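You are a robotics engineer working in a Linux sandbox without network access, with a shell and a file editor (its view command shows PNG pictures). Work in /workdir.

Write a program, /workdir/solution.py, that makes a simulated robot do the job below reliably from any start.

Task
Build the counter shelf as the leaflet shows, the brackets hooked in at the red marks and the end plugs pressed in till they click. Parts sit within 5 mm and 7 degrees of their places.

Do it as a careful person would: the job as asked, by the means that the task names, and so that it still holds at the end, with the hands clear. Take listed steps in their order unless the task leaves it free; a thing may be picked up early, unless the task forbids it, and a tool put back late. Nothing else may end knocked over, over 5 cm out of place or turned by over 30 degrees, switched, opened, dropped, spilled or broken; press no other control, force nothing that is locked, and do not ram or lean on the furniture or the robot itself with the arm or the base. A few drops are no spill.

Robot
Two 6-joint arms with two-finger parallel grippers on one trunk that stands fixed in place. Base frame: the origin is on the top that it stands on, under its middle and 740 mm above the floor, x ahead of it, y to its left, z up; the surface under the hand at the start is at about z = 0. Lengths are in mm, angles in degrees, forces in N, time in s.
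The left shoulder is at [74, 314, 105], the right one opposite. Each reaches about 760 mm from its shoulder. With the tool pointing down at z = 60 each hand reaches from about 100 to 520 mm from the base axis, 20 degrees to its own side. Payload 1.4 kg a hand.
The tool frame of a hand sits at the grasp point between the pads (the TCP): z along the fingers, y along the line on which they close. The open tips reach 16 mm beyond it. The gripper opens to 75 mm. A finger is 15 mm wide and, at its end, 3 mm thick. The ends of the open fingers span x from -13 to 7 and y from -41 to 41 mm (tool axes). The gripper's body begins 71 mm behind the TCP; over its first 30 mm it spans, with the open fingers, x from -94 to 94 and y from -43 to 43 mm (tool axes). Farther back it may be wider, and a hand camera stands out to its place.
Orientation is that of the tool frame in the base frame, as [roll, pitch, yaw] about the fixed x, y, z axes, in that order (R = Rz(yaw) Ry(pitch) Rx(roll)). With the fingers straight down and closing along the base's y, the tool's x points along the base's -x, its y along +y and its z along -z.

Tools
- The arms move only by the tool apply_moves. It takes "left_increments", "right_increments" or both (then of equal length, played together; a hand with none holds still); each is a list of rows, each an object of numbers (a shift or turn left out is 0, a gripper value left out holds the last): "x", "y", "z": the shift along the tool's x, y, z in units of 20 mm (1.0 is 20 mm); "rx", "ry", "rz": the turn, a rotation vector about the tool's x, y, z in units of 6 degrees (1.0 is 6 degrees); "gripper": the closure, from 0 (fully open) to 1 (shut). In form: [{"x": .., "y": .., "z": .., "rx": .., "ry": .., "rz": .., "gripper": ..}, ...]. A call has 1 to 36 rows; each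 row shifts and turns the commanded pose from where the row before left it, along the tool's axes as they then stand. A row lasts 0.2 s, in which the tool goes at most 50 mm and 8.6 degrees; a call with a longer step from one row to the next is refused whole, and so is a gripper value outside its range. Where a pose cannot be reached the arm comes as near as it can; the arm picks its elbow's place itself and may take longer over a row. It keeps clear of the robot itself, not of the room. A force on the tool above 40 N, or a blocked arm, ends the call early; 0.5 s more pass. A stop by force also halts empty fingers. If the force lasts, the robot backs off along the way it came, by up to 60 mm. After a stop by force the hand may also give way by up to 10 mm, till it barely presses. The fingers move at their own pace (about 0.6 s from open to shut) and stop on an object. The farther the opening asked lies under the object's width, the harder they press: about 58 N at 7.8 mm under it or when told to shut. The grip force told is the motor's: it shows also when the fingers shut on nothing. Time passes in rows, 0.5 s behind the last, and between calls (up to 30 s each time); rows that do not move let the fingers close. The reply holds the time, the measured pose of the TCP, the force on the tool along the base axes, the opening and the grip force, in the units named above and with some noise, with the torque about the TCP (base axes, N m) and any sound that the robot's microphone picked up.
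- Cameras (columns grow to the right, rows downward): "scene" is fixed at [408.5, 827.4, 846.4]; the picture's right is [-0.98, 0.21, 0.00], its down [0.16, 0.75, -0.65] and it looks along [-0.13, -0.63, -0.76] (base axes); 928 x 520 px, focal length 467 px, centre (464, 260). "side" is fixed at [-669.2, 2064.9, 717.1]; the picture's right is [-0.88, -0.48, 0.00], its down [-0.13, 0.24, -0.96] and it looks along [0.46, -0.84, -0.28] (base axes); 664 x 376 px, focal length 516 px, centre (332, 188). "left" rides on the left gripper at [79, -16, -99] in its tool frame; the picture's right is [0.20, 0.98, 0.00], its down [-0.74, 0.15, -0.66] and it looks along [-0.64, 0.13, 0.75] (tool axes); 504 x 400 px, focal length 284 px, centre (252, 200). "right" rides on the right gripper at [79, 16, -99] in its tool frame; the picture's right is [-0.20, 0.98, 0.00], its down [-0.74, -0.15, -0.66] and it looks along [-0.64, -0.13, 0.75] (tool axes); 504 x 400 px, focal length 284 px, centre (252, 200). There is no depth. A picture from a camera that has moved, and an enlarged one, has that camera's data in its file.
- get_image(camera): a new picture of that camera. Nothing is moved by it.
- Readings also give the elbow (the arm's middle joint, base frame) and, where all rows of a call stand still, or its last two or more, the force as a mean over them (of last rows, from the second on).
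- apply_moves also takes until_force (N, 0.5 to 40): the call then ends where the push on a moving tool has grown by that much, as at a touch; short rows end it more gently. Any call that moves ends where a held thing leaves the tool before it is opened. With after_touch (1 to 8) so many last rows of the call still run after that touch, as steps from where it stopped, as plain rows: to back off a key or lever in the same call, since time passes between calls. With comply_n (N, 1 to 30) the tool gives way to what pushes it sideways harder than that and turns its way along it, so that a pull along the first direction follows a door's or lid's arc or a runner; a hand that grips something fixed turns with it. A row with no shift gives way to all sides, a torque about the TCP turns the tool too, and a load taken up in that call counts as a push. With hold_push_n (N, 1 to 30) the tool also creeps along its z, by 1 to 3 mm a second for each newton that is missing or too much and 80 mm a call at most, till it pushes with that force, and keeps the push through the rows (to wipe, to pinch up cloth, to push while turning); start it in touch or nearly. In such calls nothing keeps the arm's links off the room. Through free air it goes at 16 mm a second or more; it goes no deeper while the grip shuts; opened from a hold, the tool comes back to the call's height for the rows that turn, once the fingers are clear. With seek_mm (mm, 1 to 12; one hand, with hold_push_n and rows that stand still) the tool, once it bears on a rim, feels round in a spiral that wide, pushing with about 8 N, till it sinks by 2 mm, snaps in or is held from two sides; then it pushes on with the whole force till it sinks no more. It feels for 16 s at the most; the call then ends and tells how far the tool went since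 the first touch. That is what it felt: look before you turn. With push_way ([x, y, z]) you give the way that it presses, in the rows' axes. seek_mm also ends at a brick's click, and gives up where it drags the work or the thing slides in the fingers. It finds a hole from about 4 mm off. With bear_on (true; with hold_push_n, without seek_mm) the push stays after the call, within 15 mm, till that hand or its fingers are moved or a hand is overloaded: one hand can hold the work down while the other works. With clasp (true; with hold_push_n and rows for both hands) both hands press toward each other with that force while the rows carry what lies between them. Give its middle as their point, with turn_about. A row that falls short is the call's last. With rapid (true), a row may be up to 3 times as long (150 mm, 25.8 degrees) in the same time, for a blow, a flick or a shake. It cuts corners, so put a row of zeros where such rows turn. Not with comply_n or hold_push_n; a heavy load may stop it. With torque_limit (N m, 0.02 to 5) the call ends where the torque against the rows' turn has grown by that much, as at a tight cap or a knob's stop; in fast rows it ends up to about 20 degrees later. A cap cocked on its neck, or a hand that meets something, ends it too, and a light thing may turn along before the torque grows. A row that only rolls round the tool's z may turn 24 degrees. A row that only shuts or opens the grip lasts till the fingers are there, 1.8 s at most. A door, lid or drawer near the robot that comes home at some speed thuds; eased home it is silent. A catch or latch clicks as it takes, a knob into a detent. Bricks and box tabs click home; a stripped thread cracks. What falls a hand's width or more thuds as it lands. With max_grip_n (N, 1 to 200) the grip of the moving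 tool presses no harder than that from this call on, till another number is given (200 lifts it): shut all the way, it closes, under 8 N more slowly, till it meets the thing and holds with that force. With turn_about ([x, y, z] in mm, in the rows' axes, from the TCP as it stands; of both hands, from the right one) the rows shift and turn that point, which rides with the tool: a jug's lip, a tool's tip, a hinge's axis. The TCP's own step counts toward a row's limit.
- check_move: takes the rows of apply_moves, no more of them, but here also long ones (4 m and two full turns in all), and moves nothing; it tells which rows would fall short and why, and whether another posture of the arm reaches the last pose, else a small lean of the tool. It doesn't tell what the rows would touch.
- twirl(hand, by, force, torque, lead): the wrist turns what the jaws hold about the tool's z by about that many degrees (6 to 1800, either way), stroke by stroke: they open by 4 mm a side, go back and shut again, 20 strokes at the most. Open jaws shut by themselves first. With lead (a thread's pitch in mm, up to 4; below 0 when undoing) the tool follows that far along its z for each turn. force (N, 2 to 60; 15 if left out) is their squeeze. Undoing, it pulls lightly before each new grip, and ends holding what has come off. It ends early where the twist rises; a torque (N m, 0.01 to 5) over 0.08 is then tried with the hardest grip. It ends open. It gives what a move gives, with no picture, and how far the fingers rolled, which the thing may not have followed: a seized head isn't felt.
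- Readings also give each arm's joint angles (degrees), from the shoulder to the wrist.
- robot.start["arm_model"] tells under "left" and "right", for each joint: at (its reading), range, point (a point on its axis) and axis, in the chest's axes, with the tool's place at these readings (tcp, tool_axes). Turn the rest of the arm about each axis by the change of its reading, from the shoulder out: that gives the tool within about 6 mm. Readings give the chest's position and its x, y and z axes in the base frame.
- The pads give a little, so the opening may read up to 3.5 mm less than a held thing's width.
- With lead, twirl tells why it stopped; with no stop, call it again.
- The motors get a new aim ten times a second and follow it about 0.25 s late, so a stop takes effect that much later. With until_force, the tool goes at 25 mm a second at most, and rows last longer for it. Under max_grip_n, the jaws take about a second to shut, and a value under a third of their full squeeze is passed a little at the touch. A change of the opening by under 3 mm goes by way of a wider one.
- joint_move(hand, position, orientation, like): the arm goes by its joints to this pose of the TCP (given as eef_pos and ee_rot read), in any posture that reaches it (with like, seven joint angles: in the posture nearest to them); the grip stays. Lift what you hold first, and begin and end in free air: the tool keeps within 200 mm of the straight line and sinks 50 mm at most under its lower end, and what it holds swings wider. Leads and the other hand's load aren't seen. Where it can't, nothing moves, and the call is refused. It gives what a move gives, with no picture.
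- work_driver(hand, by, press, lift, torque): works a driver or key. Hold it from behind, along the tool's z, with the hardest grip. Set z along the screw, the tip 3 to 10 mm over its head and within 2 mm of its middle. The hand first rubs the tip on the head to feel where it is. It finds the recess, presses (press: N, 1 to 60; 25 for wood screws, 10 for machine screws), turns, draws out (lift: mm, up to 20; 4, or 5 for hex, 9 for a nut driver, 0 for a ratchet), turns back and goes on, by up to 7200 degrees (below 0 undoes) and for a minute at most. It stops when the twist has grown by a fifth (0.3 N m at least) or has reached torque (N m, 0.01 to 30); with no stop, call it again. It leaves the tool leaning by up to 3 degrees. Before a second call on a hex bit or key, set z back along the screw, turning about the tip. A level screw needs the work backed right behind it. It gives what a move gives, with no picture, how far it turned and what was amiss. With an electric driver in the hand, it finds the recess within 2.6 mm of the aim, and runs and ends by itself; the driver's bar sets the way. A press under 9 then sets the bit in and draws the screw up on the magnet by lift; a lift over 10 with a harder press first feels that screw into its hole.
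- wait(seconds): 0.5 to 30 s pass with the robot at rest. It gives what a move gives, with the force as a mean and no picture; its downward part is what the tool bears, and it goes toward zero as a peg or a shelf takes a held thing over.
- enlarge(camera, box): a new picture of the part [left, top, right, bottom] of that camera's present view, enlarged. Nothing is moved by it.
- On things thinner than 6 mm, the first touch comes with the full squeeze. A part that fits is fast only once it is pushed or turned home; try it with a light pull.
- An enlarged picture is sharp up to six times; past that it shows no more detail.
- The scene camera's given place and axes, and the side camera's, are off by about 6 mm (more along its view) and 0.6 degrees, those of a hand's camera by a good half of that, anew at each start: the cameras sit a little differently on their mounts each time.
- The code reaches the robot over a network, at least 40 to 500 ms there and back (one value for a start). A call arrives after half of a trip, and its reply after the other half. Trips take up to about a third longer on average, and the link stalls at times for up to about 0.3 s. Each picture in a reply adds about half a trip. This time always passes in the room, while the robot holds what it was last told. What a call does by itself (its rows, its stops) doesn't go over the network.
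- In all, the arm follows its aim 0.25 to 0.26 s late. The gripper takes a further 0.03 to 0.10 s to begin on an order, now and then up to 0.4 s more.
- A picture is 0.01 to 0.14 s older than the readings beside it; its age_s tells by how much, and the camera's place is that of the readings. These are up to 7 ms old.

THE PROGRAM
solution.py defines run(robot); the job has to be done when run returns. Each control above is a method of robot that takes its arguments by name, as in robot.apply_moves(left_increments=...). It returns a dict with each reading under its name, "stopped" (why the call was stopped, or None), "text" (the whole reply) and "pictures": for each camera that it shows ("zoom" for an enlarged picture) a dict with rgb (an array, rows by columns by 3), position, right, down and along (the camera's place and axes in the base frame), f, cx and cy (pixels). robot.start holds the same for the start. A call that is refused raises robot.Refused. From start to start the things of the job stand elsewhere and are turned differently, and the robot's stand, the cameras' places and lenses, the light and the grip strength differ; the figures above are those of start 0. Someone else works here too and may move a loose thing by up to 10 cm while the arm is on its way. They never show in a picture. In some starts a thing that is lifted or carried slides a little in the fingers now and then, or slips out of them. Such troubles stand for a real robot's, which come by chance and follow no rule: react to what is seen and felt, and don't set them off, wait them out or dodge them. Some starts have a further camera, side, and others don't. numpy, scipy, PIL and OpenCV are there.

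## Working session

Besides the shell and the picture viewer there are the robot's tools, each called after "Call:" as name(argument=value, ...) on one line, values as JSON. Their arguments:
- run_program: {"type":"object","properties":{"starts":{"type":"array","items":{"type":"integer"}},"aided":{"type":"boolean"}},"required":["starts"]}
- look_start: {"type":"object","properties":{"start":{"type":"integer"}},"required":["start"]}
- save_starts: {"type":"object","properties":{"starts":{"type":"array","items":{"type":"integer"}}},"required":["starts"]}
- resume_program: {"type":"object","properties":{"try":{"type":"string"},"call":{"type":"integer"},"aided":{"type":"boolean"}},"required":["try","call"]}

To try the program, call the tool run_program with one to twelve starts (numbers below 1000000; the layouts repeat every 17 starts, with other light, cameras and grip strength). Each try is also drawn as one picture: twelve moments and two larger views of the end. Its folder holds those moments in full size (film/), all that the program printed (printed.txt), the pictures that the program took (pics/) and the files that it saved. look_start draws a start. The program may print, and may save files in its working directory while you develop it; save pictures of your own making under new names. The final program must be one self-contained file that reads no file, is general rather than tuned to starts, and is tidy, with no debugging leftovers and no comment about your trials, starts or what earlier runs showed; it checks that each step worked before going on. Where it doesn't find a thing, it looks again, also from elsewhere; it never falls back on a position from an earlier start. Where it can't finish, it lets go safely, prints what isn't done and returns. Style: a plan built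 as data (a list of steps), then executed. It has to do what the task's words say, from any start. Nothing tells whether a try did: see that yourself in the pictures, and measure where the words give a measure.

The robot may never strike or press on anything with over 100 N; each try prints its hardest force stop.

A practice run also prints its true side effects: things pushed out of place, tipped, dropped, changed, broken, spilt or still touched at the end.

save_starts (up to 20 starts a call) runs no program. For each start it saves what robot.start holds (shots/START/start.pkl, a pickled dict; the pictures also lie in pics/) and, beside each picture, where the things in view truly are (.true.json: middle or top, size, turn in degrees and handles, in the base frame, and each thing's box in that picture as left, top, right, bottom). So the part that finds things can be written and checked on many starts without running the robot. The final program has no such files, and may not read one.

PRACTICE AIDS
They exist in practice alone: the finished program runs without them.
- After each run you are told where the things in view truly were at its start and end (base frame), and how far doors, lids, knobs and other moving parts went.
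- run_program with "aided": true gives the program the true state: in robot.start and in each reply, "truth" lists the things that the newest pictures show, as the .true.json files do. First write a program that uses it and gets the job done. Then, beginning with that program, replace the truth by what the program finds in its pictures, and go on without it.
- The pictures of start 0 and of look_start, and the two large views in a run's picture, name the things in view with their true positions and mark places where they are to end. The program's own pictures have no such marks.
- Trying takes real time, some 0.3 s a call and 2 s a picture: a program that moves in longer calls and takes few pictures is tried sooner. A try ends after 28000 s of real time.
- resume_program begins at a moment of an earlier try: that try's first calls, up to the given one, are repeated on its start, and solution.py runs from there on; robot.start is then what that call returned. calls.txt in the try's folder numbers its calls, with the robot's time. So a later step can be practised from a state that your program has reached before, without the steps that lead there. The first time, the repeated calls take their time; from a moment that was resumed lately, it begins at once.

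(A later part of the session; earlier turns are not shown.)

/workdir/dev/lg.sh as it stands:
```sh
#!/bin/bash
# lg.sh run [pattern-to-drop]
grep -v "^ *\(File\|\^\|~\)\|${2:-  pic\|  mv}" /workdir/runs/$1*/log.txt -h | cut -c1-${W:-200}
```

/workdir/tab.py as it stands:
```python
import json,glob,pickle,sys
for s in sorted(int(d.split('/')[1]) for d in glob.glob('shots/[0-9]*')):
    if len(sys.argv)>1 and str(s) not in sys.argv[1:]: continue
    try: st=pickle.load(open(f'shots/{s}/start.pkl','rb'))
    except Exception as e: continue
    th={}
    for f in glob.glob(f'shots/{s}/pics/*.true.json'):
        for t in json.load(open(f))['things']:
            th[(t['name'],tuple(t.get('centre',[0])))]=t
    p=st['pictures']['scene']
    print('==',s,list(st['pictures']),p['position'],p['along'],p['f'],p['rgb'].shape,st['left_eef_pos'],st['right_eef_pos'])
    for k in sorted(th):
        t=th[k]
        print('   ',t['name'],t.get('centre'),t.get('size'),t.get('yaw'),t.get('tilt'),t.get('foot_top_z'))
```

```bash
cd /workdir; for s in 102 105 106 110 113 114 116; do echo "#### $s"; grep -h "=====\|FAILED\|why\|STOPPED\|SOUND\|END\|REACH" runs/030_start$s/log.txt | grep -v "===== .* 0$" | cut -c1-130 | head -40; done
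```

```text
#### 102
  949 c612 ===== upper board 1
 1033 c671 ===== upper rail 1
 1395 c933 END cpu 122.17 MB 325
#### 105
  316 c197 REACH apply_moves ["right hand out of reach, approached as far as the arm can: row 1 (row 1: the arm can't take that po
  473 c325 ===== lower board 1
 1190 c908 FAILED <prog.Body object at 0x7f58fa1c4a50>
 1190 c908    why Lost ['plug'] ['fit_part', 'take', 'pick', 'reach_for']
 1195 c914 ===== right plug 1
 1336 c1015 END cpu 141.71 MB 376
#### 106
 1311 c938 FAILED <prog.Body object at 0x7fb151345e50>
 1311 c938    why Lost ['plug'] ['fit_part', 'take', 'pick', 'grip', 'shut_on']
 1319 c946 ===== left plug 1
 1483 c1047 FAILED <prog.Body object at 0x7fb151345b50>
 1483 c1047    why Lost ['plug'] ['fit_part', 'choose']
 1497 c1051 ===== right plug 1
 1522 c1061 FAILED <prog.Body object at 0x7fb151367a50>
 1522 c1061    why Lost ['plug'] ['fit_part', 'choose']
 1534 c1065 ===== right plug 2
 1578 c1085 FAILED <prog.Body object at 0x7fb151344b50>
 1578 c1085    why Lost ['plug'] ['fit_part', 'choose']
 1592 c1089 ===== right plug 3
 1613 c1099 FAILED <prog.Body object at 0x7fb151365dd0>
 1613 c1099    why Lost ['plug'] ['fit_part', 'choose']
 1626 c1103 ===== right plug 4
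 1689 c1128 FAILED <prog.Body object at 0x7fb151365d50>
 1689 c1128    why Lost ['plug'] ['fit_part', 'choose']
 1701 c1136 END cpu 256.48 MB 380
#### 110
  566 c337 FAILED out of the left arm's reach
  566 c337    why Barred [''] ['fit_part', 'run', 'prepare', 'line_up', 'hover', 'glide', 'line', 'within_range']
  576 c343 ===== lower board 1
  990 c621 STOPPED apply_moves stopped in row 16 (right hand): the held thing left the tool; the commanded pose is now the measure
  990 c621 SOUND heard: thud
  990 c621 FAILED <prog.Body object at 0x7feacc5fc950>
  990 c621    why Lost ['bracket'] ['fit_part', 'run', 'approach', 'go', 'play', 'play', 'send', 'call']
 1003 c633 ===== upper right bracket 1
 1185 c744 STOPPED apply_moves stopped in row 19 (right hand): the held thing left the tool; the commanded pose is now the measure
 1185 c744 FAILED <prog.Body object at 0x7feacc56bdd0>
 1185 c744    why Lost ['board'] ['fit_part', 'run', 'approach', 'go', 'play', 'play', 'send', 'call']
 1197 c756 ===== upper board 1
 1218 c766 FAILED <prog.Body object at 0x7feacc61c6d0>
 1218 c766    why Lost ['board'] ['fit_part', 'choose']
 1219 c770 ===== upper board 2
 1240 c780 FAILED <prog.Body object at 0x7feacc61f150>
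 1240 c780    why Lost ['board'] ['fit_part', 'choose']
 1242 c784 ===== upper board 3
 1264 c794 FAILED <prog.Body object at 0x7feacc61fb50>
 1264 c794    why Lost ['board'] ['fit_part', 'choose']
 1265 c798 ===== upper board 4
 1292 c809 FAILED <prog.Body object at 0x7feacc61ced0>
 1292 c809    why Lost ['board'] ['fit_part', 'choose']
 1297 c817 END cpu 175.84 MB 382
#### 113
  416 c231 ===== right upright 1
  422 c235 STOPPED apply_moves stopped in row 9 (right hand): the held thing left the tool; the commanded pose is now the measured
  422 c235 FAILED <prog.Body object at 0x7f8197fc58d0>
  422 c235    why Lost ['upright'] ['fit_part', 'run', 'approach', 'go', 'play', 'play', 'send', 'call']
  432 c245 ===== right upright 2
 1139 c748 STOPPED apply_moves stopped in row 11 (right hand): the held thing left the tool; the commanded pose is now the measure
 1139 c748 SOUND heard: thud, thud
 1139 c748 FAILED <prog.Body object at 0x7f8197fe4cd0>
 1139 c748    why Lost ['bracket'] ['fit_part', 'run', 'approach', 'go', 'play', 'play', 'send', 'call']
 1152 c760 ===== upper right bracket 1
 1253 c805 FAILED no bracket is to be seen
 1253 c805    why Failed [''] []
 1254 c809 ===== upper right bracket 2
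 1393 c855 FAILED no bracket is to be seen
 1393 c855    why Failed [''] []
 1394 c859 ===== upper right bracket 3
 1564 c912 FAILED no bracket is to be seen
 1564 c912    why Failed [''] []
 1566 c916 ===== upper right bracket 4
 1712 c975 FAILED no bracket is to be seen
 1712 c975    why Failed [''] []
 1716 c983 END cpu 425.82 MB 374
#### 114
 1127 c712 ===== upper board 1
 1386 c880 ===== left plug 1
 1530 c967 STOPPED apply_moves stopped in row 10 (right hand): the held thing left the tool; the commanded pose is now the measure
 1530 c967 SOUND heard: thud
 1530 c967 FAILED <prog.Body object at 0x7fcaf6250950>
 1530 c967    why Lost ['plug'] ['fit_part', 'run', 'approach', 'go', 'play', 'play', 'send', 'call']
 1543 c979 ===== right plug 1
 1603 c1011 ===== right plug 2
 1645 c1035 ===== right plug 3
 1645 c1035 FAILED 
 1645 c1035    why Lost [] ['fit_part', 'choose']
 1652 c1039 ===== right plug 4
 1652 c1039 FAILED 
 1652 c1039    why Lost [] ['fit_part', 'choose']
 1659 c1043 ===== right plug 5
 1659 c1043 FAILED 
 1659 c1043    why Lost [] ['fit_part', 'choose']
 1666 c1047 ===== right plug 6
 1666 c1047 FAILED 
 1666 c1047    why Lost [] ['fit_part', 'choose']
 1676 c1055 END cpu 204.04 MB 379
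#### 116
  534 c336 ===== lower board 1
  585 c365 ===== lower board 2
  687 c418 ===== lower board 3
  823 c517 STOPPED apply_moves stopped in row 12 (left hand): the held thing left the tool; the commanded pose is now the measured
  823 c517 FAILED <prog.Body object at 0x7fc45933dbd0>
  823 c517    why Lost ['bracket'] ['fit_part', 'take', 'pick', 'glide', 'play', 'play', 'send', 'call']
  836 c529 ===== upper left bracket 1
 1569 c1045 END cpu 156.07 MB 331
```

```bash
cd /workdir; ls runs/030_start116 | head -40; cat runs/030_start116/printed.txt | head; ls runs/030_start116/film; ls runs | head -100 | tr '\n' ' '; df -h /workdir | tail -1
```

```text
calls.txt
ck_0.pkl
ck_1.pkl
ck_10.pkl
ck_11.pkl
ck_12.pkl
ck_2.pkl
ck_3.pkl
ck_4.pkl
ck_5.pkl
ck_6.pkl
ck_7.pkl
ck_8.pkl
ck_9.pkl
film
film.png
log.txt
o
pics
printed.txt
rec.pkl
solution.py
text.txt
truth.txt
The shelf is built.
00_0s.png
01_42s.png
02_111s.png
03_191s.png
04_278s.png
05_393s.png
06_547s.png
07_753s.png
08_983s.png
09_1214s.png
10_1418s.png
11_1570s.png
002_start1 003_start3 004_start3 005_start3 005_start7 006_start9 007_start16 008_start16 009_start16 010_start4 011_start4 012_start16 013_start16 014_start1 015_start14 015_start16 015_start2 015_start7 016_start24 016_start41 016_start58 016_start7 016_start75 016_start92 017_start7 018_start7 019_start7 020_start7 021_start24 021_start7 022_start7 023_start7 024_start18 024_start19 024_start20 024_start21 024_start26 024_start29 024_start30 024_start31 024_start33 024_start7 025_start1 025_start14 025_start2 025_start5 025_start6 025_start8 026_start27 026_start34 026_start36 026_start37 026_start38 026_start40 026_start41 028_start7 029_start7 030_start102 030_start105 030_start106 030_start110 030_start113 030_start114 030_start116 /dev/vda        252G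  8.6G   73G  11% /
```

```bash
cd /workdir; grep -n "heard" runs/030_start116/text.txt | sed 's/|.*heard/ heard/' | cut -c1-150; grep -n "heard" runs/030_start106/text.txt | sed 's/|.*heard/ heard/' | cut -c1-150;  grep -h "^967 \|^966 " runs/030_start114/text.txt | cut -c1-900
```

```text
927:927 apply_moves clock: 1408.0  heard: snap
1027:1027 apply_moves clock: 1548.5  heard: snap
1025:1025 apply_moves clock: 1456.2  heard: snap
966 check_move every row is in reach
967 apply_moves clock: 1529.7 | left_eef_pos: [251.9, 417.7, 366.9] | left_ee_rot: [172.3, 64.4, -157.9] | left_ft_force: [1.3, -0.5, -0.7] | left_torque: [0.01, 0.02, 0.0] | left_finger_gap: 0.0 | left_finger_force: 38.1 | left_joint angles: [-30.9, -36.5, 0.0, 90.7, 61.1, 89.7, -3.8] | left_elbow: [-58.0, 230.0, 317.0] | right_eef_pos: [454.2, -279.3, 267.8] | right_ee_rot: [150.2, 62.5, 150.6] | right_ft_force: [-0.5, 0.9, 0.9] | right_torque: [-0.01, 0.03, -0.05] | right_finger_gap: 0.0 | right_finger_force: 42.7 | right_joint angles: [0.3, -16.8, 0.0, 110.2, 20.2, 87.1, 13.2] | right_elbow: [4.0, -300.0, 358.2] | right joints allow a turn about the tool's z of: [100.0, -130.0] | chest position: [-0.1, 0.1, 105.2] | chest axes: [[1.0, 0.0, 0.0], [0.0, 1.0, 0.0], [0.0, 0.0, 1.0]] | heard: thud | stopped in row 10 (right hand): the held thing left the tool; the commanded pose is now th
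```

```bash
cd /workdir; cat src/g_xsurvey.py
```

```text
# ---------------------------------------------------------------------------
# Finding things: many placings of a shape are tried against several pictures
# ---------------------------------------------------------------------------

# count: how many there are; reach: the mm by which a first guess may be off; tries: how many guesses that takes;
# proof: the share of its edges that must show; probes: points of it that are grey; zone: for the large things, the
# least and the most of x, y and yaw
Stock = collections.namedtuple("Stock", "count reach tries proof probes zone", defaults=[None, None])
STOCK = {"left tray": Stock(1, 12, 12000, 0.45, grid(0, (-140, 140), 8), ((230, 100, -125), (500, 700, -55))),
         "right tray": Stock(1, 12, 12000, 0.45, grid(0, (-140, 140), 8), ((230, -650, -125), (500, -50, -55))),
         "plinth": Stock(1, 9, 25000, 0.48, grid((-SOCKET_X, SOCKET_X), SOCKET_Y, 45), ((120, -220, 0), (400, 320, 360))),
         "upright": Stock(2, 8, 30000, 0.55), "board": Stock(2, 10, 30000, 0.55), "rail": Stock(2, 8, 10000, 0.55),
         "bracket": Stock(4, 7, 30000, 0.56), "plug": Stock(2, 4, 40000, 0.64)}
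TRAYS = ("left tray", "right tray")


def holders(kind, tray):
    """Where a tray's holders would keep the parts of a kind."""
    s = 1 if tray == "left tray" else -1
    return {"upright": [shift(78 * s, -140, 28) @ turn(x=-90)],
            "board": [pose((-83 * s, 0, 56), rot(120 * unit((-1, s, -s))))],
            "rail": [shift(-25 * s, 20, 18) @ turn(z=90)],
            "bracket": [shift(25 * s, y, 56) for y in (-20, 135)]}.get(kind, [])


@functools.cache
def loaded(tray):
    """The shape of a tray with the two large parts in it."""
    pieces, marks = [piece for piece in SHAPES[tray].pieces if piece[0][:, 2].max() < 16], []
    for kind in ("upright", "board"):
        (T,) = holders(kind, tray)
        pieces += [(apply(T, corners), *rest) for corners, *rest in SHAPES[kind].pieces]
        marks += [(apply(T, outline), T[:3, :3] @ normal, colour) for outline, normal, colour in SHAPES[kind].marks if colour]
    return Shape(pieces, marks)


@functools.cache
def rests(kind):
    """The poses in which a part can lie on a level surface, its middle over the origin."""
    shape, found = SHAPES[kind], [np.eye(4)] * (kind != "board")
    hull, middle = ConvexHull(shape.corners), shape.skin.mean(0)
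    for plane in np.unique(hull.equations.round(3), axis=0):
        foot = middle - (plane[:3] @ middle + plane[3] + 0.2) * plane[:3]
        if (hull.equations[:, :3] @ foot + hull.equations[:, 3]).max() < 0 and norm(foot - middle) < 30:
            if all(T[2, :3] @ plane[:3] > -0.99 for T in found):
                found.append(inv(frame((0, 0, 0), -plane[:3], (0.3, 1, 0.2))))
    return [shift(*-apply(T, shape.centre)[:2], -apply(T, shape.corners)[:, 2].min()) @ T for T in found]


def bulk(shape):
    """Points all over a shape and within it."""
    return np.vstack([shell(shape), 0.55 * shell(shape) + np.r_[0.45 * shape.centre, 0]])


def spun(T, twists, centre):
    """Poses turned about a point of theirs and shifted."""
    R, pivot = Rotation.from_rotvec(np.radians(twists[:, 3:])).as_matrix(), T[:, :3, :3] @ centre + T[:, :3, 3]
    result = T.copy()
    result[:, :3, :3] = R @ T[:, :3, :3]
    result[:, :3, 3] = pivot + twists[:, :3] - result[:, :3, :3] @ centre
    return result


class Shot:
    """A view that is kept, with the robot as it stood in it."""

    STEP, FAR = 4, 3000

    def __init__(self, view, robot):
        self.view, self.noted = view, []
        self.robot = [Body(b.name, b.shape, inv(view.camera.pose) @ b.pose, view.camera) for b in robot]
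        columns, rows = np.meshgrid(*(np.arange(0, n, self.STEP) + self.STEP / 2 - 0.5 for n in view.size))
        self.rays = np.dstack([(np.dstack([columns, rows]) - view.centre) / view.f, np.ones(rows.shape)])
        self.depth = np.full(rows.shape, self.FAR, np.float32)

    def shadow(self, body):
        """The depth at which a body stands in each part of the picture."""
        C, depth = self.view.camera.pose, np.full_like(self.depth, self.FAR)
        for corners, planes in zip((p[0] for p in body.shape.pieces), solids([body])):
            pixels, depths = self.view.project(apply(body.pose, corners))
            if depths.max() > 1:
                (left, top), (right, bottom) = np.clip([pixels.min(0) / self.STEP, pixels.max(0) / self.STEP + 1], 0, 999).astype(int)
                rays, part = self.rays[top:bottom, left:right], depth[top:bottom, left:right]
                own = planes @ C
                slope = np.tensordot(own[:, :3], rays, (1, 2)) + 1e-9
                at = -own[:, 3, None, None] / slope
                enters, leaves = np.where(slope < 0, at, -np.inf).max(0), np.where(slope > 0, at, np.inf).min(0)
                part[:] = np.where((enters < leaves) & (enters > 0), np.minimum(part, enters), part)
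        return depth

    def screen(self, things):
        """Takes note of what is known to stand in the picture."""
        for body in [b for b in self.robot + things if b not in self.noted]:
            self.depth = np.minimum(self.depth, self.shadow(body))
            if body.name not in ("link", "finger"):
                self.view.claim(Outline(self.view, body, screens(self.robot + things), 9000))
            self.noted.append(body)

    def locate(self, p, slack):
        """For points in the camera's frame (3 x ...): their places in the picture's maps, and which of them show."""
        view, z = self.view, np.maximum(p[2], 1)
        u, v = ((p[k] * (view.f / z) + np.float32(view.centre[k] + 0.5)).astype(np.int32) for k in (0, 1))
        shown = (u >= 2) & (u < view.size[0] - 2) & (v >= 2) & (v < view.size[1] - 2)
        shown &= z < self.depth.ravel().take(v // self.STEP * self.depth.shape[1] + u // self.STEP, mode="clip") + slack
        return v * view.size[0] + u, shown

    def tint(self, points, colour):
        """How well points agree with a colour, and which of them show."""
        at, shown = self.locate(apply(inv(self.view.camera.pose), points).T, 6)
        return self.view.colour[colour].ravel().take(at, mode="clip") / 255, shown

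    def rate(self, shape, T, count, reach):
        """For each pose of a shape: how much of it shows, and how much of that lies on edges and has its colour."""
        view, f4 = self.view, np.float32
        M = (inv(view.camera.pose) @ T).astype(f4)
        R, t = M[:, :3, :3].transpose(1, 0, 2), M[:, :3, 3].T[:, :, None]
        eye = -(R * t).sum(0)
        long = np.nonzero(shape.length > min(8, 1.5 * reach))[0]
        k = long[np.linspace(0, len(long) - 1, count).astype(int)]
        p, way = R @ shape.point[k].T.astype(f4) + t, R @ shape.way[k].T.astype(f4)
        front1, front2 = (eye @ n[k].T.astype(f4) > (n * shape.point)[k].sum(1).astype(f4) for n in (shape.n1, shape.n2))
        du, dv = (way[j] - p[j] / p[2] * way[2] for j in (0, 1))
        layer = (np.arctan2(du, -dv) * f4(BINS / np.pi) + f4(BINS + 0.5)).astype(np.int32) % BINS
        at, shown = self.locate(p, 3 + reach)
        shown &= view.claimed.ravel().take(at, mode="clip") == 0
        scale = view.f / np.maximum(M[:, 2, 3:], 60)
        weight = np.where(front1 & front2, f4(0.45), front1 | front2) * shown * np.minimum(np.hypot(du, dv), 1)
        distance = view.distance.ravel().take(layer * view.size.prod() + at, mode="clip") / (3 + 2 * reach * scale)
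        near = (weight / (1 + distance * distance)).sum(1)
        k = slice(count // 2)
        at, shown = self.locate(R @ shape.skin[k].T.astype(f4) + t, 3 + reach)
        shown &= eye @ shape.skin_normal[k].T.astype(f4) > (shape.skin_normal * shape.skin)[k].sum(1).astype(f4)
        tint = shown * np.where(shape.skin_colour[k] == RED, f4(3), f4(1))
        hue = (view.colour.ravel().take(shape.skin_colour[k] * view.size.prod() + at, mode="clip") * tint).sum(1) / 255
        worth = np.minimum(scale[:, 0] * shape.radius / 25, 1) / count
        return worth * weight.sum(1), worth * near * (0.25 + 0.75 * (hue + 0.7) / (tint.sum(1) + 1))


def rating(shots, shape, T, count, reach):
    """By how much poses of a shape agree with the shots, beyond chance."""
    shown, agreed = np.zeros((2, len(T)))
    middles = T[:, :3, :3] @ shape.centre + T[:, :3, 3]
    for shot in shots:
        pixels, depth = shot.view.project(middles)
        index = np.nonzero(shot.view.shows(pixels, -0.5 * shape.radius * shot.view.f / np.maximum(depth, 100)[:, None]))[0]
        for part in np.array_split(index, 1 + len(index) * count // 100000) if len(index) else ():
            more = shot.rate(shape, T[part], count, reach)
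            shown[part], agreed[part] = shown[part] + more[0], agreed[part] + more[1]
    return (agreed - (0.2 + 0.014 * reach) * shown) / (shown + 0.4) ** 0.7


def distinct(shape, T, scores, apart, count, crowd):
    """The best poses that differ by some mm, with no more than a crowd of them in one spot."""
    order = np.argsort(-scores)[:12000]
    ends = np.vstack([shape.centre, shape.centre + np.diag(np.ptp(shape.corners, axis=0)) / 2])
    marks = (T[order, :3, :3] @ ends.T + T[order, :3, 3:]).transpose(2, 1, 0).astype(np.float32)
    room, kept = np.full(len(order), crowd), []
    while (room > 0).any() and len(kept) < count:
        kept.append((room > 0).argmax())
        away = abs(marks - marks[:, :, kept[-1], None]).max(1)
        room -= (away[0] < 12 + 0.2 * shape.radius) + crowd * (away.max(0) <= apart)
    return order[kept]


def search(shots, shape, T, reach, merit, wobble, spots=18):
    """The best placings of a shape and their scores. The most promising of many poses climb, from coarse to fine."""
    points, count, size = 36, 260, np.ptp(shape.corners, axis=0)
    T = T[distinct(shape, T, rating(shots, shape, T, points, reach) + merit(T, reach), reach, count, count // spots)]
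    while reach > 0.8:
        spread = 0.55 * reach * np.r_[1, 1, wobble, np.degrees(np.r_[wobble, wobble, 1] / shape.radius)]
        twists = spread * RANDOM.standard_normal((len(T), 7000 // count, 6))
        twists[:, :6], points, reach = 0, min(points + 12, 110), 0.75 * reach
        twists[:, 1:6, :3] = RANDOM.normal(0, 0.12 * size.max(), (len(T), 5, 1)) * T[:, None, :3, size.argmax()]
        tries = spun(np.repeat(T, twists.shape[1], 0), twists.reshape(-1, 6), shape.centre)
        best = np.argsort(-rating(shots, shape, tries, points, reach).reshape(len(T), -1))[:, :4]
        mean = spun(T, np.take_along_axis(twists, best[..., None], 1).mean(1), shape.centre)
        T = np.stack([mean, tries[best[:, 0] + twists.shape[1] * np.arange(len(T))]], 1).reshape(-1, 4, 4)
        scores = rating(shots, shape, T, points, reach) + merit(T, reach)
        better = scores.reshape(-1, 2).argmax(1) + np.arange(0, len(T), 2)
        count = max(50, int(0.7 * count))
        best = better[distinct(shape, T[better], scores[better], reach, count, max(5, count // spots))]
        T, scores = T[best], scores[best]
        leaders = distinct(shape, T, scores, 1, 8, 1)
        if reach > 1.5 and wobble > 0.3:
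            turns = [(0, 0, 0, 0, 0, angle) for angle in (90, 180) for _ in leaders]
            T = np.vstack([T, spun(np.tile(T[leaders], (2, 1, 1)), np.array(turns, float), shape.centre)])
    return T[leaders], scores[leaders]


class Survey:
    """Looks around with all cameras till every thing is found; lost ones are sought first where they last were."""

    def __init__(self, world, lost=()):
        self.world, self.lost, self.shots, self.hunches, self.checked = world, lost, [], [], []
        self.points = grid(range(60, 631, 30), range(-720, 781, 30), 20)
        self.covered, self.round = np.zeros(len(self.points)), 0

    def missing(self):
        return [kind for kind, stock in STOCK.items() if len(self.world.find(kind)) < stock.count]

    def likelihood(self, points, kinds):
        """How likely it is that a missing thing of these kinds lies at each of some points. A tray brings half the kit."""
        def around(middle, x, y):
            return np.exp(-0.5 * (((points - middle)[:, :2] / (x, y)) ** 4).sum(1))

        world = self.world
        zones = [np.array(STOCK[kind].zone)[:, :2] for kind in kinds if STOCK[kind].zone]
        value = 0.01 + sum(2 * around((*zone.mean(0), 0), *np.ptp(zone, axis=0) / 2.5) for zone in zones)
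        trays = [b.middle for b in world.things if b.name in TRAYS]
        for tray in trays:
            own = collections.Counter(b.name for b in world.things if norm(b.origin - tray) <= norm(b.origin - trays).min())
            lacking = any(own[kind] < STOCK[kind].count / 2 for kind in kinds if not STOCK[kind].zone)
            value += around(tray - (15, 0, 0), 260, 200) * (1 if lacking and not self.lost else 0.08)
        value += sum(2 * around(b.middle, 110, 110) for b in self.lost if b.name in kinds)
        return value * (world.room.shape.depth(points) > 0 if world.find("leaflet") else 1)

    def worth(self):
        """What a look at each point of the table is worth now."""
        return self.likelihood(self.points, self.missing()) * (0.02 + np.exp(-1.5 * self.covered))

    def shoot(self, eye, spot=None, width=None):
        world = self.world
        view = world.view(eye, spot, width)
        for body in [b for b in world.things if b.name not in FIXTURES and b.parent is None]:
            world.belief.loosen(body, (0.35, 0.15))
        world.digest(eye, view)
        if eye is not world:
            view.camera = Body(eye.name, parent=eye.camera)
            world.belief.loosen(view.camera, (0.1, 0.02))
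            world.belief.attach(view.camera, None)
        self.covered += view.sight(self.points, screens(world.scenery(eye)))
        self.shots.append(Shot(view, [b for b in world.scenery(eye) if b not in world.things]))
        alike = [shot for shot in self.shots if (shot.view.camera is world.camera) == (eye is world)]
        if len(alike) > (4 if eye is world else 11):
            self.discard(alike[0])

    def discard(self, shot):
        self.shots.remove(shot)
        if shot.view.camera is not self.world.camera:
            self.world.belief.forget(shot.view.camera)

    def look_from_afar(self):
        """Enlarges the part of the scene camera's view that is worth most."""
        world, points = self.world, self.points
        worth = self.worth() * (world.lens.sight(points, screens(world.scenery(world))) > 0)
        spot = max(points[np.argsort(-worth)[:200:4]], key=lambda point: worth @ (norm(points - point) < 220))
        self.shoot(world, spot, 400)

    def send_camera(self, points, worth):
        """Brings the camera of a free hand to where it sees most of some points. Gives that arm, or None."""
        choices = [c for arm in self.world.arms if not arm.held for c in self.world.lookouts(arm, points, worth)]
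        choices = sorted((c for c in choices if c[0] > 0), key=lambda c: -c[0])
        return next((arm for _, arm, q in choices if self.world.send_to(arm, [q])), None)

    def look_from_near(self):
        arm = self.send_camera(self.points, self.worth())
        if arm:
            self.shoot(arm)

    def check(self, middle):
        """Looks closely at a spot where a thing seems to lie."""
        world, points = self.world, middle + grid((-12, 12), (-12, 12), 12)
        self.checked.append(middle)
        arm = self.send_camera(points, np.ones(4))
        if arm:
            self.shoot(arm, middle, 250)
        if world.lens.sight(points, screens(world.scenery(world))).all():
            self.shoot(world, middle, 300)

    def verdict(self, body):
        """How well the shots bear a thing out, with and without the edges of known things, and from how many places."""
        results = []
        for fresh in (True, False):
            outlines = [Outline(shot.view, body, screens(self.world.things + shot.robot), fresh=fresh) for shot in self.shots]
            outlines = [o for o in outlines if o.weight.sum() > 2]
            for outline in outlines:
                outline.collect(5)
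            outlines = sorted(outlines, key=lambda o: support([o]))[len(outlines) // 4:]
            results.append((support(outlines), len({tuple(o.view.camera.pose[:3, 3] // 30) for o in outlines if support([o]) > 0.45})))
        return min(results)

    def levels(self, points):
        """The height of the surface that bears a thing at each of some points."""
        heights = np.zeros(len(points))
        for body in self.world.things:
            corners = apply(body.pose, body.shape.pieces[0][0])
            if np.ptp(corners[:, 2]) < 25 and body.shape.radius > 150 and body.name != "upright":
                top = corners[:, 2].max()
                inside = (solids([body])[0] @ (np.c_[points[:, :2], points[:, :2] * 0] + (0, 0, top - 4, 1)).T).max(0) < 0
                heights[inside & ((top < 25) | (RANDOM.random(len(points)) < 0.4))] = top
        return heights

    def tinted(self, points, colour):
        """How far the shots agree that points have a colour."""
        tint = shown = 0
        for shot in self.shots:
            value, shows = shot.tint(points, colour)
            tint, shown = tint + value * shows, shown + shows
        return (tint + 0.1) / (shown + 0.5)

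    def bareness(self, points):
        """How far the table is free of grey things around some points."""
        grey = cv2.blur(self.tinted(grid(range(0, 700, 10), range(-800, 900, 10), 0), GREY).reshape(70, -1), (9, 9))
        rows, columns = np.clip((points[:, :2] + (5, 805)) // 10, 0, (69, 169)).astype(int).T
        return (1 - grey[rows, columns]) ** 2

    def guesses(self, kind, spots=None):
        """Poses in which a thing may lie, anywhere or around some spots, drawn where the shots show its colour."""
        stock, shape, poses = STOCK[kind], SHAPES[kind], np.array(rests(kind))
        for shot in self.shots:
            shot.screen(self.world.things)
        count = (6 if kind != "plinth" else 12) * stock.tries
        if stock.zone:
            places, rest = RANDOM.uniform(*stock.zone, (count, 3)), np.zeros(count, int)
            yaws, places[:, 2] = places[:, 2].copy(), 0
            spin = Rotation.from_euler("z", yaws[:, None], degrees=True)
            odds = np.prod([self.tinted(places + spin.apply(probe), GREY) ** 2 for probe in stock.probes], 0)
        else:
            odds = self.likelihood(self.points, [kind]) * (self.covered > 0)
            if spots is None:
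                places = RANDOM.choice(self.points, count, p=odds / odds.sum()) + RANDOM.uniform(-15, 15, (count, 3))
            else:
                places = RANDOM.choice(spots, stock.tries) + RANDOM.normal(0, 0.25 * shape.radius, (stock.tries, 3))
            count = len(places)
            yaws, places[:, 2] = RANDOM.uniform(0, 360, count), self.levels(places)
            rest = RANDOM.integers(len(poses), size=count) * ((kind != "plug") | (RANDOM.random(count) < 0.4))
            odds = self.tinted(places + (poses[:, :3, :3] @ shape.centre + poses[:, :3, 3])[rest], shape.skin_colour[0]) ** 5
            odds *= 1 + 12 * self.bareness(places)
        k = np.argsort(RANDOM.exponential(size=count) / odds)[:stock.tries]
        T = spun(poses[rest[k]], np.column_stack([places[k], np.zeros((len(k), 2)), yaws[k]]), shape.centre)
        return np.vstack([T] + [[b.pose @ H] for b in self.world.things if b.name in TRAYS for H in holders(kind, b.name)])

    def bear_out(self, bodies, shots):
        for shot in shots:
            self.world.belief.fit(shot.view, bodies, self.world.things + shot.robot, tries=1500, count=2)

    def face_up(self, rail):
        """Turns a rail over if its pegs show on the other side of the bar."""
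        over = rail.pose @ shift(z=20) @ turn(x=180)
        bar, votes = solids([rail])[:1], []
        for T in (rail.pose, over):
            pegs, vote = apply(T, grid((-PEG_X, PEG_X), (-1, 1), (-3, -5))), 0
            for shot in self.shots:
                eye, (tint, shown) = shot.view.camera.pose[:3, 3], shot.tint(pegs, GREEN)
                apart = ~hidden(eye, 2 * pegs - eye, (bar - (0, 0, 0, 1.5), np.array([[*rail.middle, 130]])))
                vote += (tint - 0.4) @ (shown & apart)
            votes.append(vote + 0.5 * T[2, 2])
        note("pegs", np.array(votes))
        if votes[1] > votes[0]:
            rail.pose = over

    def find_tray(self, kind):
        """Looks for a loaded tray in the newest shot, whose camera may still be well off."""
        world, shot = self.world, self.shots[-1]
        wobble = 0.1 if shot.view.camera is world.camera else 0.6
        found = search([shot], loaded(kind), self.guesses(kind), STOCK[kind].reach, lambda T, reach: 0, wobble)
        for T, score in list(zip(*found))[:2]:
            start = world.belief.snapshot()
            bodies = [world.add(kind, level(*T[:2, 3], 0, heading(T)), (15, 15, 0.3, 0.1, 0.1, 2.5))]
            for part in ("upright", "board"):
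                bodies.append(world.add(part, holders(part, kind)[0], (1, 0.4), bodies[0]))
            self.bear_out(bodies, self.shots[::-1])
            verdicts = [self.verdict(b) for b in bodies]
            note("tray", kind, bodies[0].middle, heading(T), score, np.array(verdicts))
            if all(good for _, good in verdicts[1:]) and np.mean([v[0] for v in verdicts]) > 0.5:
                for body in bodies[1:]:
                    world.belief.attach(body, None)
                return
            for body in bodies:
                world.remove(body)
            world.belief.restore(start)

    def find_leaflet(self):
        """It stands between the trays, just before the wall."""
        world = self.world
        for body in world.find("leaflet"):
            world.remove(body)
        x, y, _ = np.mean([b.middle for b in world.things if b.name in TRAYS], 0)
        leaflet = world.add("leaflet", level(x + 130, y, 0, -90), (8, 8, 0.3, 0.1, 0.1, 1.5))
        self.bear_out([leaflet], self.shots)
        note("leaflet", leaflet.middle, heading(leaflet.pose), *self.verdict(leaflet))
        world.set_wall()

    def candidates(self, kind):
        """Poses in which a missing thing seems to lie. For the small parts the best spots are searched again."""
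        world, stock, shape = self.world, STOCK[kind], SHAPES[kind]
        earlier = np.reshape([b.pose for b in self.lost if b.name == kind], (-1, 4, 4))

        def merit(T, reach):
            """A thing mostly stands upright on something; a patch of its colour amid bare table speaks for it."""
            middles = T[:, :3, :3] @ shape.centre + T[:, :3, 3]
            room = clearance(bulk(shape), T, solids([world.table, *world.things]), 10.0) if len(T) < 1000 else 0
            there = (abs(T[:, None] - earlier)[:, :, :3].max(3).max(2) < 4).any(1)
            return (0.2 * self.bareness(middles) * self.tinted(middles, shape.pieces[0][1]) + 0.04 * (T[:, 2, 2] > 0.9)
                    - 0.03 * np.maximum(0, abs(room) - 1 - 0.5 * reach) * ~there)

        T, scores = search(self.shots, shape, np.vstack([self.guesses(kind), earlier]), stock.reach, merit, 0.1 if stock.zone else 0.6)
        if kind in ("bracket", "plug"):
            best = T[:stock.count - len(world.find(kind)) + 1]
            more = self.guesses(kind, best[:, :3, :3] @ shape.centre + best[:, :3, 3])
            more = search(self.shots, shape, more, 0.7 * stock.reach, merit, 0.6, len(best) + 1)
            T, scores = np.vstack([T, more[0]]), np.r_[scores, more[1]]
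        return [T[k] for k in distinct(shape, T, scores, 3, stock.count + 6, 3) if scores[k] > 0.16]

    def place(self, kind, T):
        """Adds a thing, fitted to the shots. One that seems to rest on the table is taken to."""
        shape, spread = SHAPES[kind], (1.5, 2)
        up = max((rest[2, :3] for rest in rests(kind)), key=lambda up: up @ T[2, :3])
        flat = nudged(T, np.r_[0, 0, 0, np.degrees(np.cross(T[:3, :3] @ up, (0, 0, 1)))], apply(T, shape.centre))
        height = apply(flat, shape.corners)[:, 2].min()
        if STOCK[kind].zone or (up @ T[2, :3] > 0.985 and height < 4.5):
            T, spread = shift(z=-height) @ flat, (3, 3, 0.3, 0.1, 0.1, 1) if STOCK[kind].zone else (1.5, 1.5, 0.5, 0.7, 0.7, 2)
        body = self.world.add(kind, T, spread)
        self.bear_out([body], self.shots)
        if kind == "rail":
            self.face_up(body)
        return body

    def find(self, kind):
        """Adds the things of a kind that two shots bear out; a doubtful one is kept as a hunch."""
        world, stock, trials = self.world, STOCK[kind], []
        for T in self.candidates(kind):
            start, body = world.belief.snapshot(), self.place(kind, T)
            trials.append((*self.verdict(body), body))
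            note("try", kind, body.middle, body.pose[2, :3], heading(body.pose, 1), *trials[-1][:2])
            world.remove(body)
            world.belief.restore(start)
        taken = []
        for share, good, body in sorted(trials, key=lambda trial: -trial[0]):
            if kind in self.missing() and clearance(bulk(body.shape), body.pose, solids(world.things + taken))[0] > -3:
                if share > stock.proof * (1 - 0.015 * self.round) and good > 1:
                    self.place(kind, body.pose)
                elif share > 0.7 * stock.proof:
                    taken.append(body)
                    checks = sum(norm(body.middle - middle) < 15 for middle in self.checked)
                    self.hunches.append((share / stock.proof - 0.25 * checks, kind, body.middle))

    def complete(self, rounds=10):
        """Gives whether all things are found."""
        world = self.world
        try:
            for self.round in range(rounds):
                for look in (self.look_from_afar, self.look_from_near):
                    look()
                    for kind in TRAYS if not world.find("leaflet") else ():
                        if kind in self.missing():
                            self.find_tray(kind)
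                if (not world.find("leaflet") or (self.round == 2 and not world.find("plinth"))) and not set(TRAYS) & set(self.missing()):
                    self.find_leaflet()
                for promise, _, middle in sorted((h for h in self.hunches if h[1] in self.missing()), key=lambda h: -h[0])[:2]:
                    if promise > 0.7 + 0.2 * (self.round < 4):
                        self.check(middle)
                if self.round >= (1 if self.lost else 2) and world.find("leaflet"):
                    self.hunches = []
                    for kind in self.missing():
                        self.find(kind)
                    if not self.missing():
                        break
        finally:
            for shot in list(self.shots):
                self.discard(shot)
            world.belief.cov[:len(world.first_doubt), :len(world.first_doubt)] += 0.02 * world.first_doubt
        return not self.missing()
```

```bash
cd /workdir; cat dev/off.py; python3 tab.py 11 4 | cut -c1-200; W=150 dev/lg.sh 030_start113 "  pic\|  mv\|CHECKP" | awk '/c748 STOPPED/{p=1} p' | head -50
```

```text
# offline: exec this, then W,built=ck('024_start7',0)
import os;os.makedirs('/tmp/off',exist_ok=True);os.chdir('/tmp/off')
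exec(open('/workdir/dev/h.py').read())
sys.path.insert(0,'/workdir/dev');from fake import Fake
def ck(run,k):
    R=Fake(int(run.split('start')[1])%17);W,built=restore(f'/workdir/runs/{run}/ck_{k}.pkl',Proxy(R))
    for a in W.arms: R.T[a.name]=a.shoulder@a.command;R.gap[a.name]=a.gap
    return W,built
def setq(a,q):
    a.linkage.angles=q-a.linkage.errors;a.linkage.displace(a.linkage.errors,0)
def hold(W,a,part,G,gap):
    part.parent=a.hand;part.local=inv(G);a.held=part;a.gap=gap;a.shut=True
    for f,s in zip(a.fingers,(-1,1)): f.local=shift(y=s*gap/2)
def blind(W):
    P=prog;R=W.robot.r
    P.World.digest=lambda s,e,v,wanted=(),**k:list(wanted);P.Fitting.miss=lambda s,k:np.zeros(3)
    def so(leg,part,f=P.shut_on): R.w=float(leg.grasp.width);f(leg,part)
    P.shut_on=so;P.View.__init__=lambda s,p,c:(P.Lens.__init__(s,p,c),setattr(s,'rgb',np.zeros((2,2,3))))[0]
def quiet(on=False): prog.note=(lambda *a:print(*map(fmt,a))) if on else (lambda *a:None)
== 4 ['scene', 'right', 'left', 'side'] [441.4 917.7 809.5] [-0.111  -0.6869 -0.7183] 469.6 (520, 928, 3) [238.9, 491.4, 109.5] [400.1, -292.7, 122.2]
    end plug [140.0, -259.0, 12.0] [26.0, 20.0, 24.0] -69.0 0 [0.0, 24.0]
    end plug [286.0, 638.0, 12.0] [26.0, 20.0, 24.0] -104.0 0 [0.0, 24.0]
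    front rail [401.0, 533.0, 24.0] [240.0, 12.0, 28.0] 0.0 0 [10.0, 38.0]
    front rail [404.0, -211.0, 24.0] [240.0, 12.0, 28.0] -1.0 0 [10.0, 38.0]
    hook bracket [313.0, 483.0, 35.0] [14.0, 115.0, 54.0] -90.0 0 [8.0, 62.0]
    hook bracket [317.0, -160.0, 35.0] [14.0, 115.0, 54.0] -91.0 0 [8.0, 62.0]
    hook bracket [468.0, 483.0, 35.0] [14.0, 115.0, 54.0] -90.0 0 [8.0, 62.0]
    hook bracket [472.0, -161.0, 35.0] [14.0, 115.0, 54.0] -91.0 0 [8.0, 62.0]
    shelf board [381.0, 590.0, 56.0] [320.0, 96.0, 16.0] -180.0 90 [8.0, 104.0]
    shelf board [384.0, -267.0, 56.0] [320.0, 96.0, 16.0] -1.0 90 [8.0, 104.0]
    shelf parts tray [381.0, 508.0, 21.0] [220.0, 340.0, 41.0] -90.0 0 [0.0, 41.0]
    shelf parts tray [385.0, -186.0, 21.0] [220.0, 340.0, 41.0] -91.0 0 [0.0, 41.0]
    shelf plinth [274.0, 193.0, 35.0] [340.0, 170.0, 69.0] -103.0 0 [0.0, 69.0]
    slotted upright [381.0, 430.0, 28.0] [26.0, 20.0, 280.0] -90.0 90 [18.0, 38.0]
    slotted upright [385.0, -108.0, 28.0] [26.0, 20.0, 280.0] -91.0 90 [18.0, 38.0]
    teal t-shirt [161.0, -569.0, 44.0] None None None None
== 11 ['scene', 'right', 'left', 'side'] [ -95.1  544.  1011.1] [ 0.3622 -0.4398 -0.8218] 511.7 (520, 928, 3) [400.3, 292.6, 115.9] [399.2, -292.7, 123.0]
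    counter shelf leaflet [518.0, 7.0, 133.0] [420.0, 193.0, 265.0] -88.0 0 [0.0, 265.0]
    end plug [265.0, -356.0, 20.0] [26.0, 20.0, 24.0] -86.0 0 [8.0, 32.0]
    end plug [291.0, 552.0, 12.0] [26.0, 20.0, 24.0] -94.0 0 [0.0, 24.0]
    front rail [421.0, -410.0, 19.0] [240.0, 12.0, 28.0] 172.0 90 [8.0, 30.0]
    front rail [441.0, 489.0, 6.0] [240.0, 12.0, 28.0] 178.0 90 [0.0, 12.0]
    hook bracket [301.0, -317.0, 35.0] [14.0, 115.0, 54.0] -96.0 0 [8.0, 62.0]
    hook bracket [313.0, 333.0, 35.0] [14.0, 115.0, 54.0] -90.0 0 [8.0, 62.0]
    hook bracket [455.0, -334.0, 35.0] [14.0, 115.0, 54.0] -96.0 0 [8.0, 62.0]
    hook bracket [468.0, 333.0, 35.0] [14.0, 115.0, 54.0] -90.0 0 [8.0, 62.0]
    shelf board [357.0, -430.0, 56.0] [320.0, 96.0, 16.0] -6.0 90 [8.0, 104.0]
    shelf board [381.0, 440.0, 56.0] [320.0, 96.0, 16.0] -180.0 90 [8.0, 104.0]
    shelf parts tray [366.0, -349.0, 21.0] [220.0, 340.0, 41.0] -96.0 0 [0.0, 41.0]
    shelf parts tray [381.0, 358.0, 21.0] [220.0, 340.0, 41.0] -90.0 0 [0.0, 41.0]
    shelf plinth [239.0, 8.0, 35.0] [340.0, 170.0, 69.0] 64.0 0 [0.0, 69.0]
    slotted upright [374.0, -272.0, 28.0] [26.0, 20.0, 280.0] -96.0 90 [18.0, 38.0]
    slotted upright [381.0, 280.0, 28.0] [26.0, 20.0, 280.0] -90.0 90 [18.0, 38.0]
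 1139 c748 STOPPED apply_moves stopped in row 11 (right hand): the held thing left the tool; the commanded pose is now the measured one
 1139 c748 SOUND heard: thud, thud
 1139 c748 FAILED <prog.Body object at 0x7f8197fe4cd0>
 1139 c748    why Lost ['bracket'] ['fit_part', 'run', 'approach', 'go', 'play', 'play', 'send', 'call']
 1144 c752 back 34.00 [-9.2 -0.9 5.1 0.2 -0.3 -0.6]
 1152 c760 ===== upper right bracket 1
 1162 c768 try bracket [460.1 -229.9 13.3] [0.0 0.3 0.9] -8.47 0.28 0
 1162 c768 try bracket [462.3 -229.7 7.8] [1.0 0.1 0.2] 10.56 0.67 2
 1162 c768 try bracket [422.3 -115.8 21.8] [0.0 0.4 0.9] -88.67 0.27 0
 1162 c768 try bracket [417.1 -72.0 34.0] [-0.2 0.0 1.0] -89.53 0.28 0
 1162 c768 try bracket [422.1 -82.8 20.9] [0.0 0.3 0.9] -89.80 0.28 0
 1162 c768 try bracket [336.0 474.0 36.4] [0.2 -0.0 1.0] -1.45 0.30 0
 1162 c768 try bracket [424.5 -131.4 27.0] [-0.0 0.0 1.0] 91.57 0.27 1
 1162 c768 try bracket [341.6 -429.9 43.2] [0.0 -0.0 1.0] -7.79 0.00 0
 1162 c768 try bracket [425.3 -52.8 27.0] [-0.0 -0.0 1.0] -94.06 0.34 1
 1162 c768 try bracket [295.5 291.5 38.3] [0.1 0.0 1.0] 179.63 0.26 1
 1170 c772 try bracket [462.7 -230.0 6.7] [1.0 0.0 0.0] 10.98 0.60 3
 1170 c772 try bracket [402.9 467.7 24.9] [-0.1 0.3 0.9] 169.28 0.28 0
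 1170 c772 try bracket [345.4 473.8 27.0] [0.0 0.0 1.0] 178.59 0.11 0
 1170 c772 try bracket [237.4 473.3 27.0] [-0.0 -0.0 1.0] -0.75 0.19 0
 1170 c772 try bracket [358.6 467.7 23.1] [0.0 0.3 1.0] 9.13 0.23 0
 1170 c772 try bracket [385.9 459.4 36.9] [-0.1 -0.0 1.0] 178.61 0.26 0
 1170 c772 try bracket [422.3 -157.1 19.1] [0.0 0.3 0.9] -88.02 0.28 0
 1170 c772 try bracket [417.9 448.0 22.9] [0.1 0.3 0.9] 3.06 0.23 0
 1170 c772 try bracket [215.5 270.1 13.0] [-0.0 0.3 0.9] 16.67 0.34 0
 1170 c772 try bracket [337.0 -422.9 37.6] [0.0 -0.0 1.0] -7.73 0.00 0
 1177 c776 try bracket [462.8 -230.0 6.7] [1.0 0.0 0.0] 10.78 0.70 3
 1177 c776 try bracket [293.8 473.6 33.2] [0.1 0.1 1.0] 0.92 0.22 0
 1177 c776 try bracket [314.4 469.4 25.7] [0.1 0.3 0.9] 10.66 0.24 0
 1177 c776 try bracket [419.5 -129.5 23.1] [-0.1 0.3 0.9] -91.00 0.31 1
 1177 c776 try bracket [243.4 473.6 27.0] [-0.0 0.0 1.0] 1.64 0.16 0
 1177 c776 try bracket [275.7 475.9 35.9] [0.1 0.0 1.0] -0.81 0.25 0
 1177 c776 try bracket [352.2 472.2 27.0] [-0.0 -0.0 1.0] -179.13 0.18 0
 1177 c776 try bracket [268.3 473.6 27.0] [-0.0 0.0 1.0] 177.50 0.12 0
 1177 c776 try bracket [335.0 472.7 27.0] [-0.0 -0.0 1.0] -169.40 0.20 0
 1177 c776 try bracket [376.5 451.4 24.3] [-0.1 0.3 1.0] 172.52 0.22 0
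 1185 c780 try bracket [333.0 475.1 34.9] [-0.1 0.0 1.0] 178.13 0.22 0
 1185 c780 try bracket [248.9 474.2 31.5] [0.1 0.3 0.9] 11.17 0.27 0
 1185 c780 try bracket [366.9 468.3 24.1] [0.1 0.3 1.0] 9.45 0.26 0
 1185 c780 try bracket [261.3 470.8 34.9] [-0.1 -0.0 -1.0] 9.07 0.30 0
 1185 c780 try bracket [338.5 469.0 27.0] [-0.0 -0.0 1.0] -179.82 0.15 0
 1185 c780 try bracket [402.5 468.7 27.0] [-0.0 -0.0 1.0] -177.97 0.14 0
 1185 c780 try bracket [424.2 -139.1 19.0] [-0.1 0.3 0.9] -88.54 0.23 0
 1185 c780 try bracket [291.5 469.6 23.9] [0.0 0.3 1.0] 9.45 0.19 0
 1185 c780 try bracket [307.3 472.0 26.9] [-0.1 0.4 0.9] 2.08 0.19 0
 1185 c780 try bracket [235.3 471.5 27.0] [0.0 -0.0 1.0] -2.00 0.24 0
 1192 c784 try bracket [462.8 -230.1 6.9] [1.0 0.0 0.0] 11.00 0.69 5
 1192 c784 try bracket [259.1 468.8 23.1] [0.1 0.3 0.9] 12.05 0.28 0
 1192 c784 try bracket [426.0 -130.7 21.3] [0.1 0.3 0.9] 93.93 0.30 0
 1192 c784 try bracket [255.1 471.5 27.5] [0.1 0.3 0.9] 10.56 0.28 0
```

View /workdir/runs/030_start113/film/11_1716s.png

```text
The path /workdir/runs/030_start113/film/11_1716s.png does not exist. Please provide a valid path.
```

```bash
cd /workdir; ls runs/030_start113/film | tail -2; grep "  pic" runs/030_start113/log.txt | awk '$1>1150 && $1<1200' | cut -c1-150; cat dev/mont.py
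```

```text
10_1566s.png
11_1717s.png
 1152 c758   pic267 scene 0.2s *lef0.7 upr0.5 boa0.8 *rig0.6 boa0.7 *pli0.6 bra0.8 bra0.7 rai0.9 bra0.7 plu0.7 upr0.5
 1152 c759   pic268 left 0.0s  MISS left tray MISS right tray MISS plinth
 1152 c760   pic269 right 0.0s  MISS left tray MISS right tray MISS plinth
 1152 c761   pic270 scene 0.2s lef0.5 upr0.7 rig0.6 boa0.9 pli0.7 bra0.8 bra0.8 rai1.0 bra0.8 upr0.7
 1158 c764   pic271 right 0.3s rig0.8 boa0.7 pli0.7 rai0.9 bra0.9
 1158 c765   pic272 scene 0.1s lef0.7 upr0.6 boa0.7 boa0.8 pli0.7 bra0.9 rai1.0 plu0.8
 1162 c768   pic273 right 0.3s lef0.6 rig0.7 boa0.7 pli0.8 rai1.0 bra0.8 upr0.7
 1162 c769   pic274 scene 0.1s lef0.8 boa0.7 pli0.7 plu0.8
 1170 c772   pic275 right 0.2s rig0.7 boa0.5 pli0.5 rai0.8 upr0.7
 1170 c773   pic276 scene 0.1s lef0.7 upr0.6 boa0.7 boa0.8 pli0.8 bra0.8 rai1.0 plu0.8
 1177 c776   pic277 right 0.1s rig0.7 pli0.6 rai0.7 plu1.0
 1177 c777   pic278 scene 0.1s rig0.7 boa0.8 pli0.8 bra0.7 rai1.0 upr0.6
 1185 c780   pic279 right 0.2s rig0.7 boa0.7 pli0.7 rai0.8 plu0.8
 1185 c781   pic280 scene 0.1s lef0.7 boa0.7 boa0.8 pli0.7 bra0.9 plu0.8
 1192 c784   pic281 right 0.3s rig0.7 boa0.7 pli0.7 bra0.6 rai0.6 upr0.6
 1192 c785   pic282 scene 0.1s rig0.7 boa0.8 pli0.7 bra0.8 rai1.0 upr0.8
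import sys
from PIL import Image, ImageDraw
def mont(out,files,cols=3,rot=0,scale=1.0):
    ims=[Image.open(f).convert('RGB').rotate(rot,expand=True) for f in files]
    ims=[i.resize((int(i.width*scale),int(i.height*scale)),Image.LANCZOS) for i in ims]
    w=max(i.width for i in ims);h=max(i.height for i in ims)
    M=Image.new('RGB',(w*min(cols,len(ims)),h*((len(ims)+cols-1)//cols)))
    for k,(i,f) in enumerate(zip(ims,files)):
        ImageDraw.Draw(i).text((2,2),f.split('/')[-1],fill=(255,255,0))
        M.paste(i,((k%cols)*w,(k//cols)*h))
    M.save(out)
if __name__=='__main__':
    mont('/workdir/v/m.png',sys.argv[4:],int(sys.argv[1]),int(sys.argv[2]),float(sys.argv[3]))
```

```bash
cd /workdir; python3 dev/mont.py 2 0 1.0 runs/030_start113/o/271.jpg runs/030_start113/o/275.jpg runs/030_start113/o/277.jpg runs/030_start113/o/281.jpg
```

```text
(no output)
```

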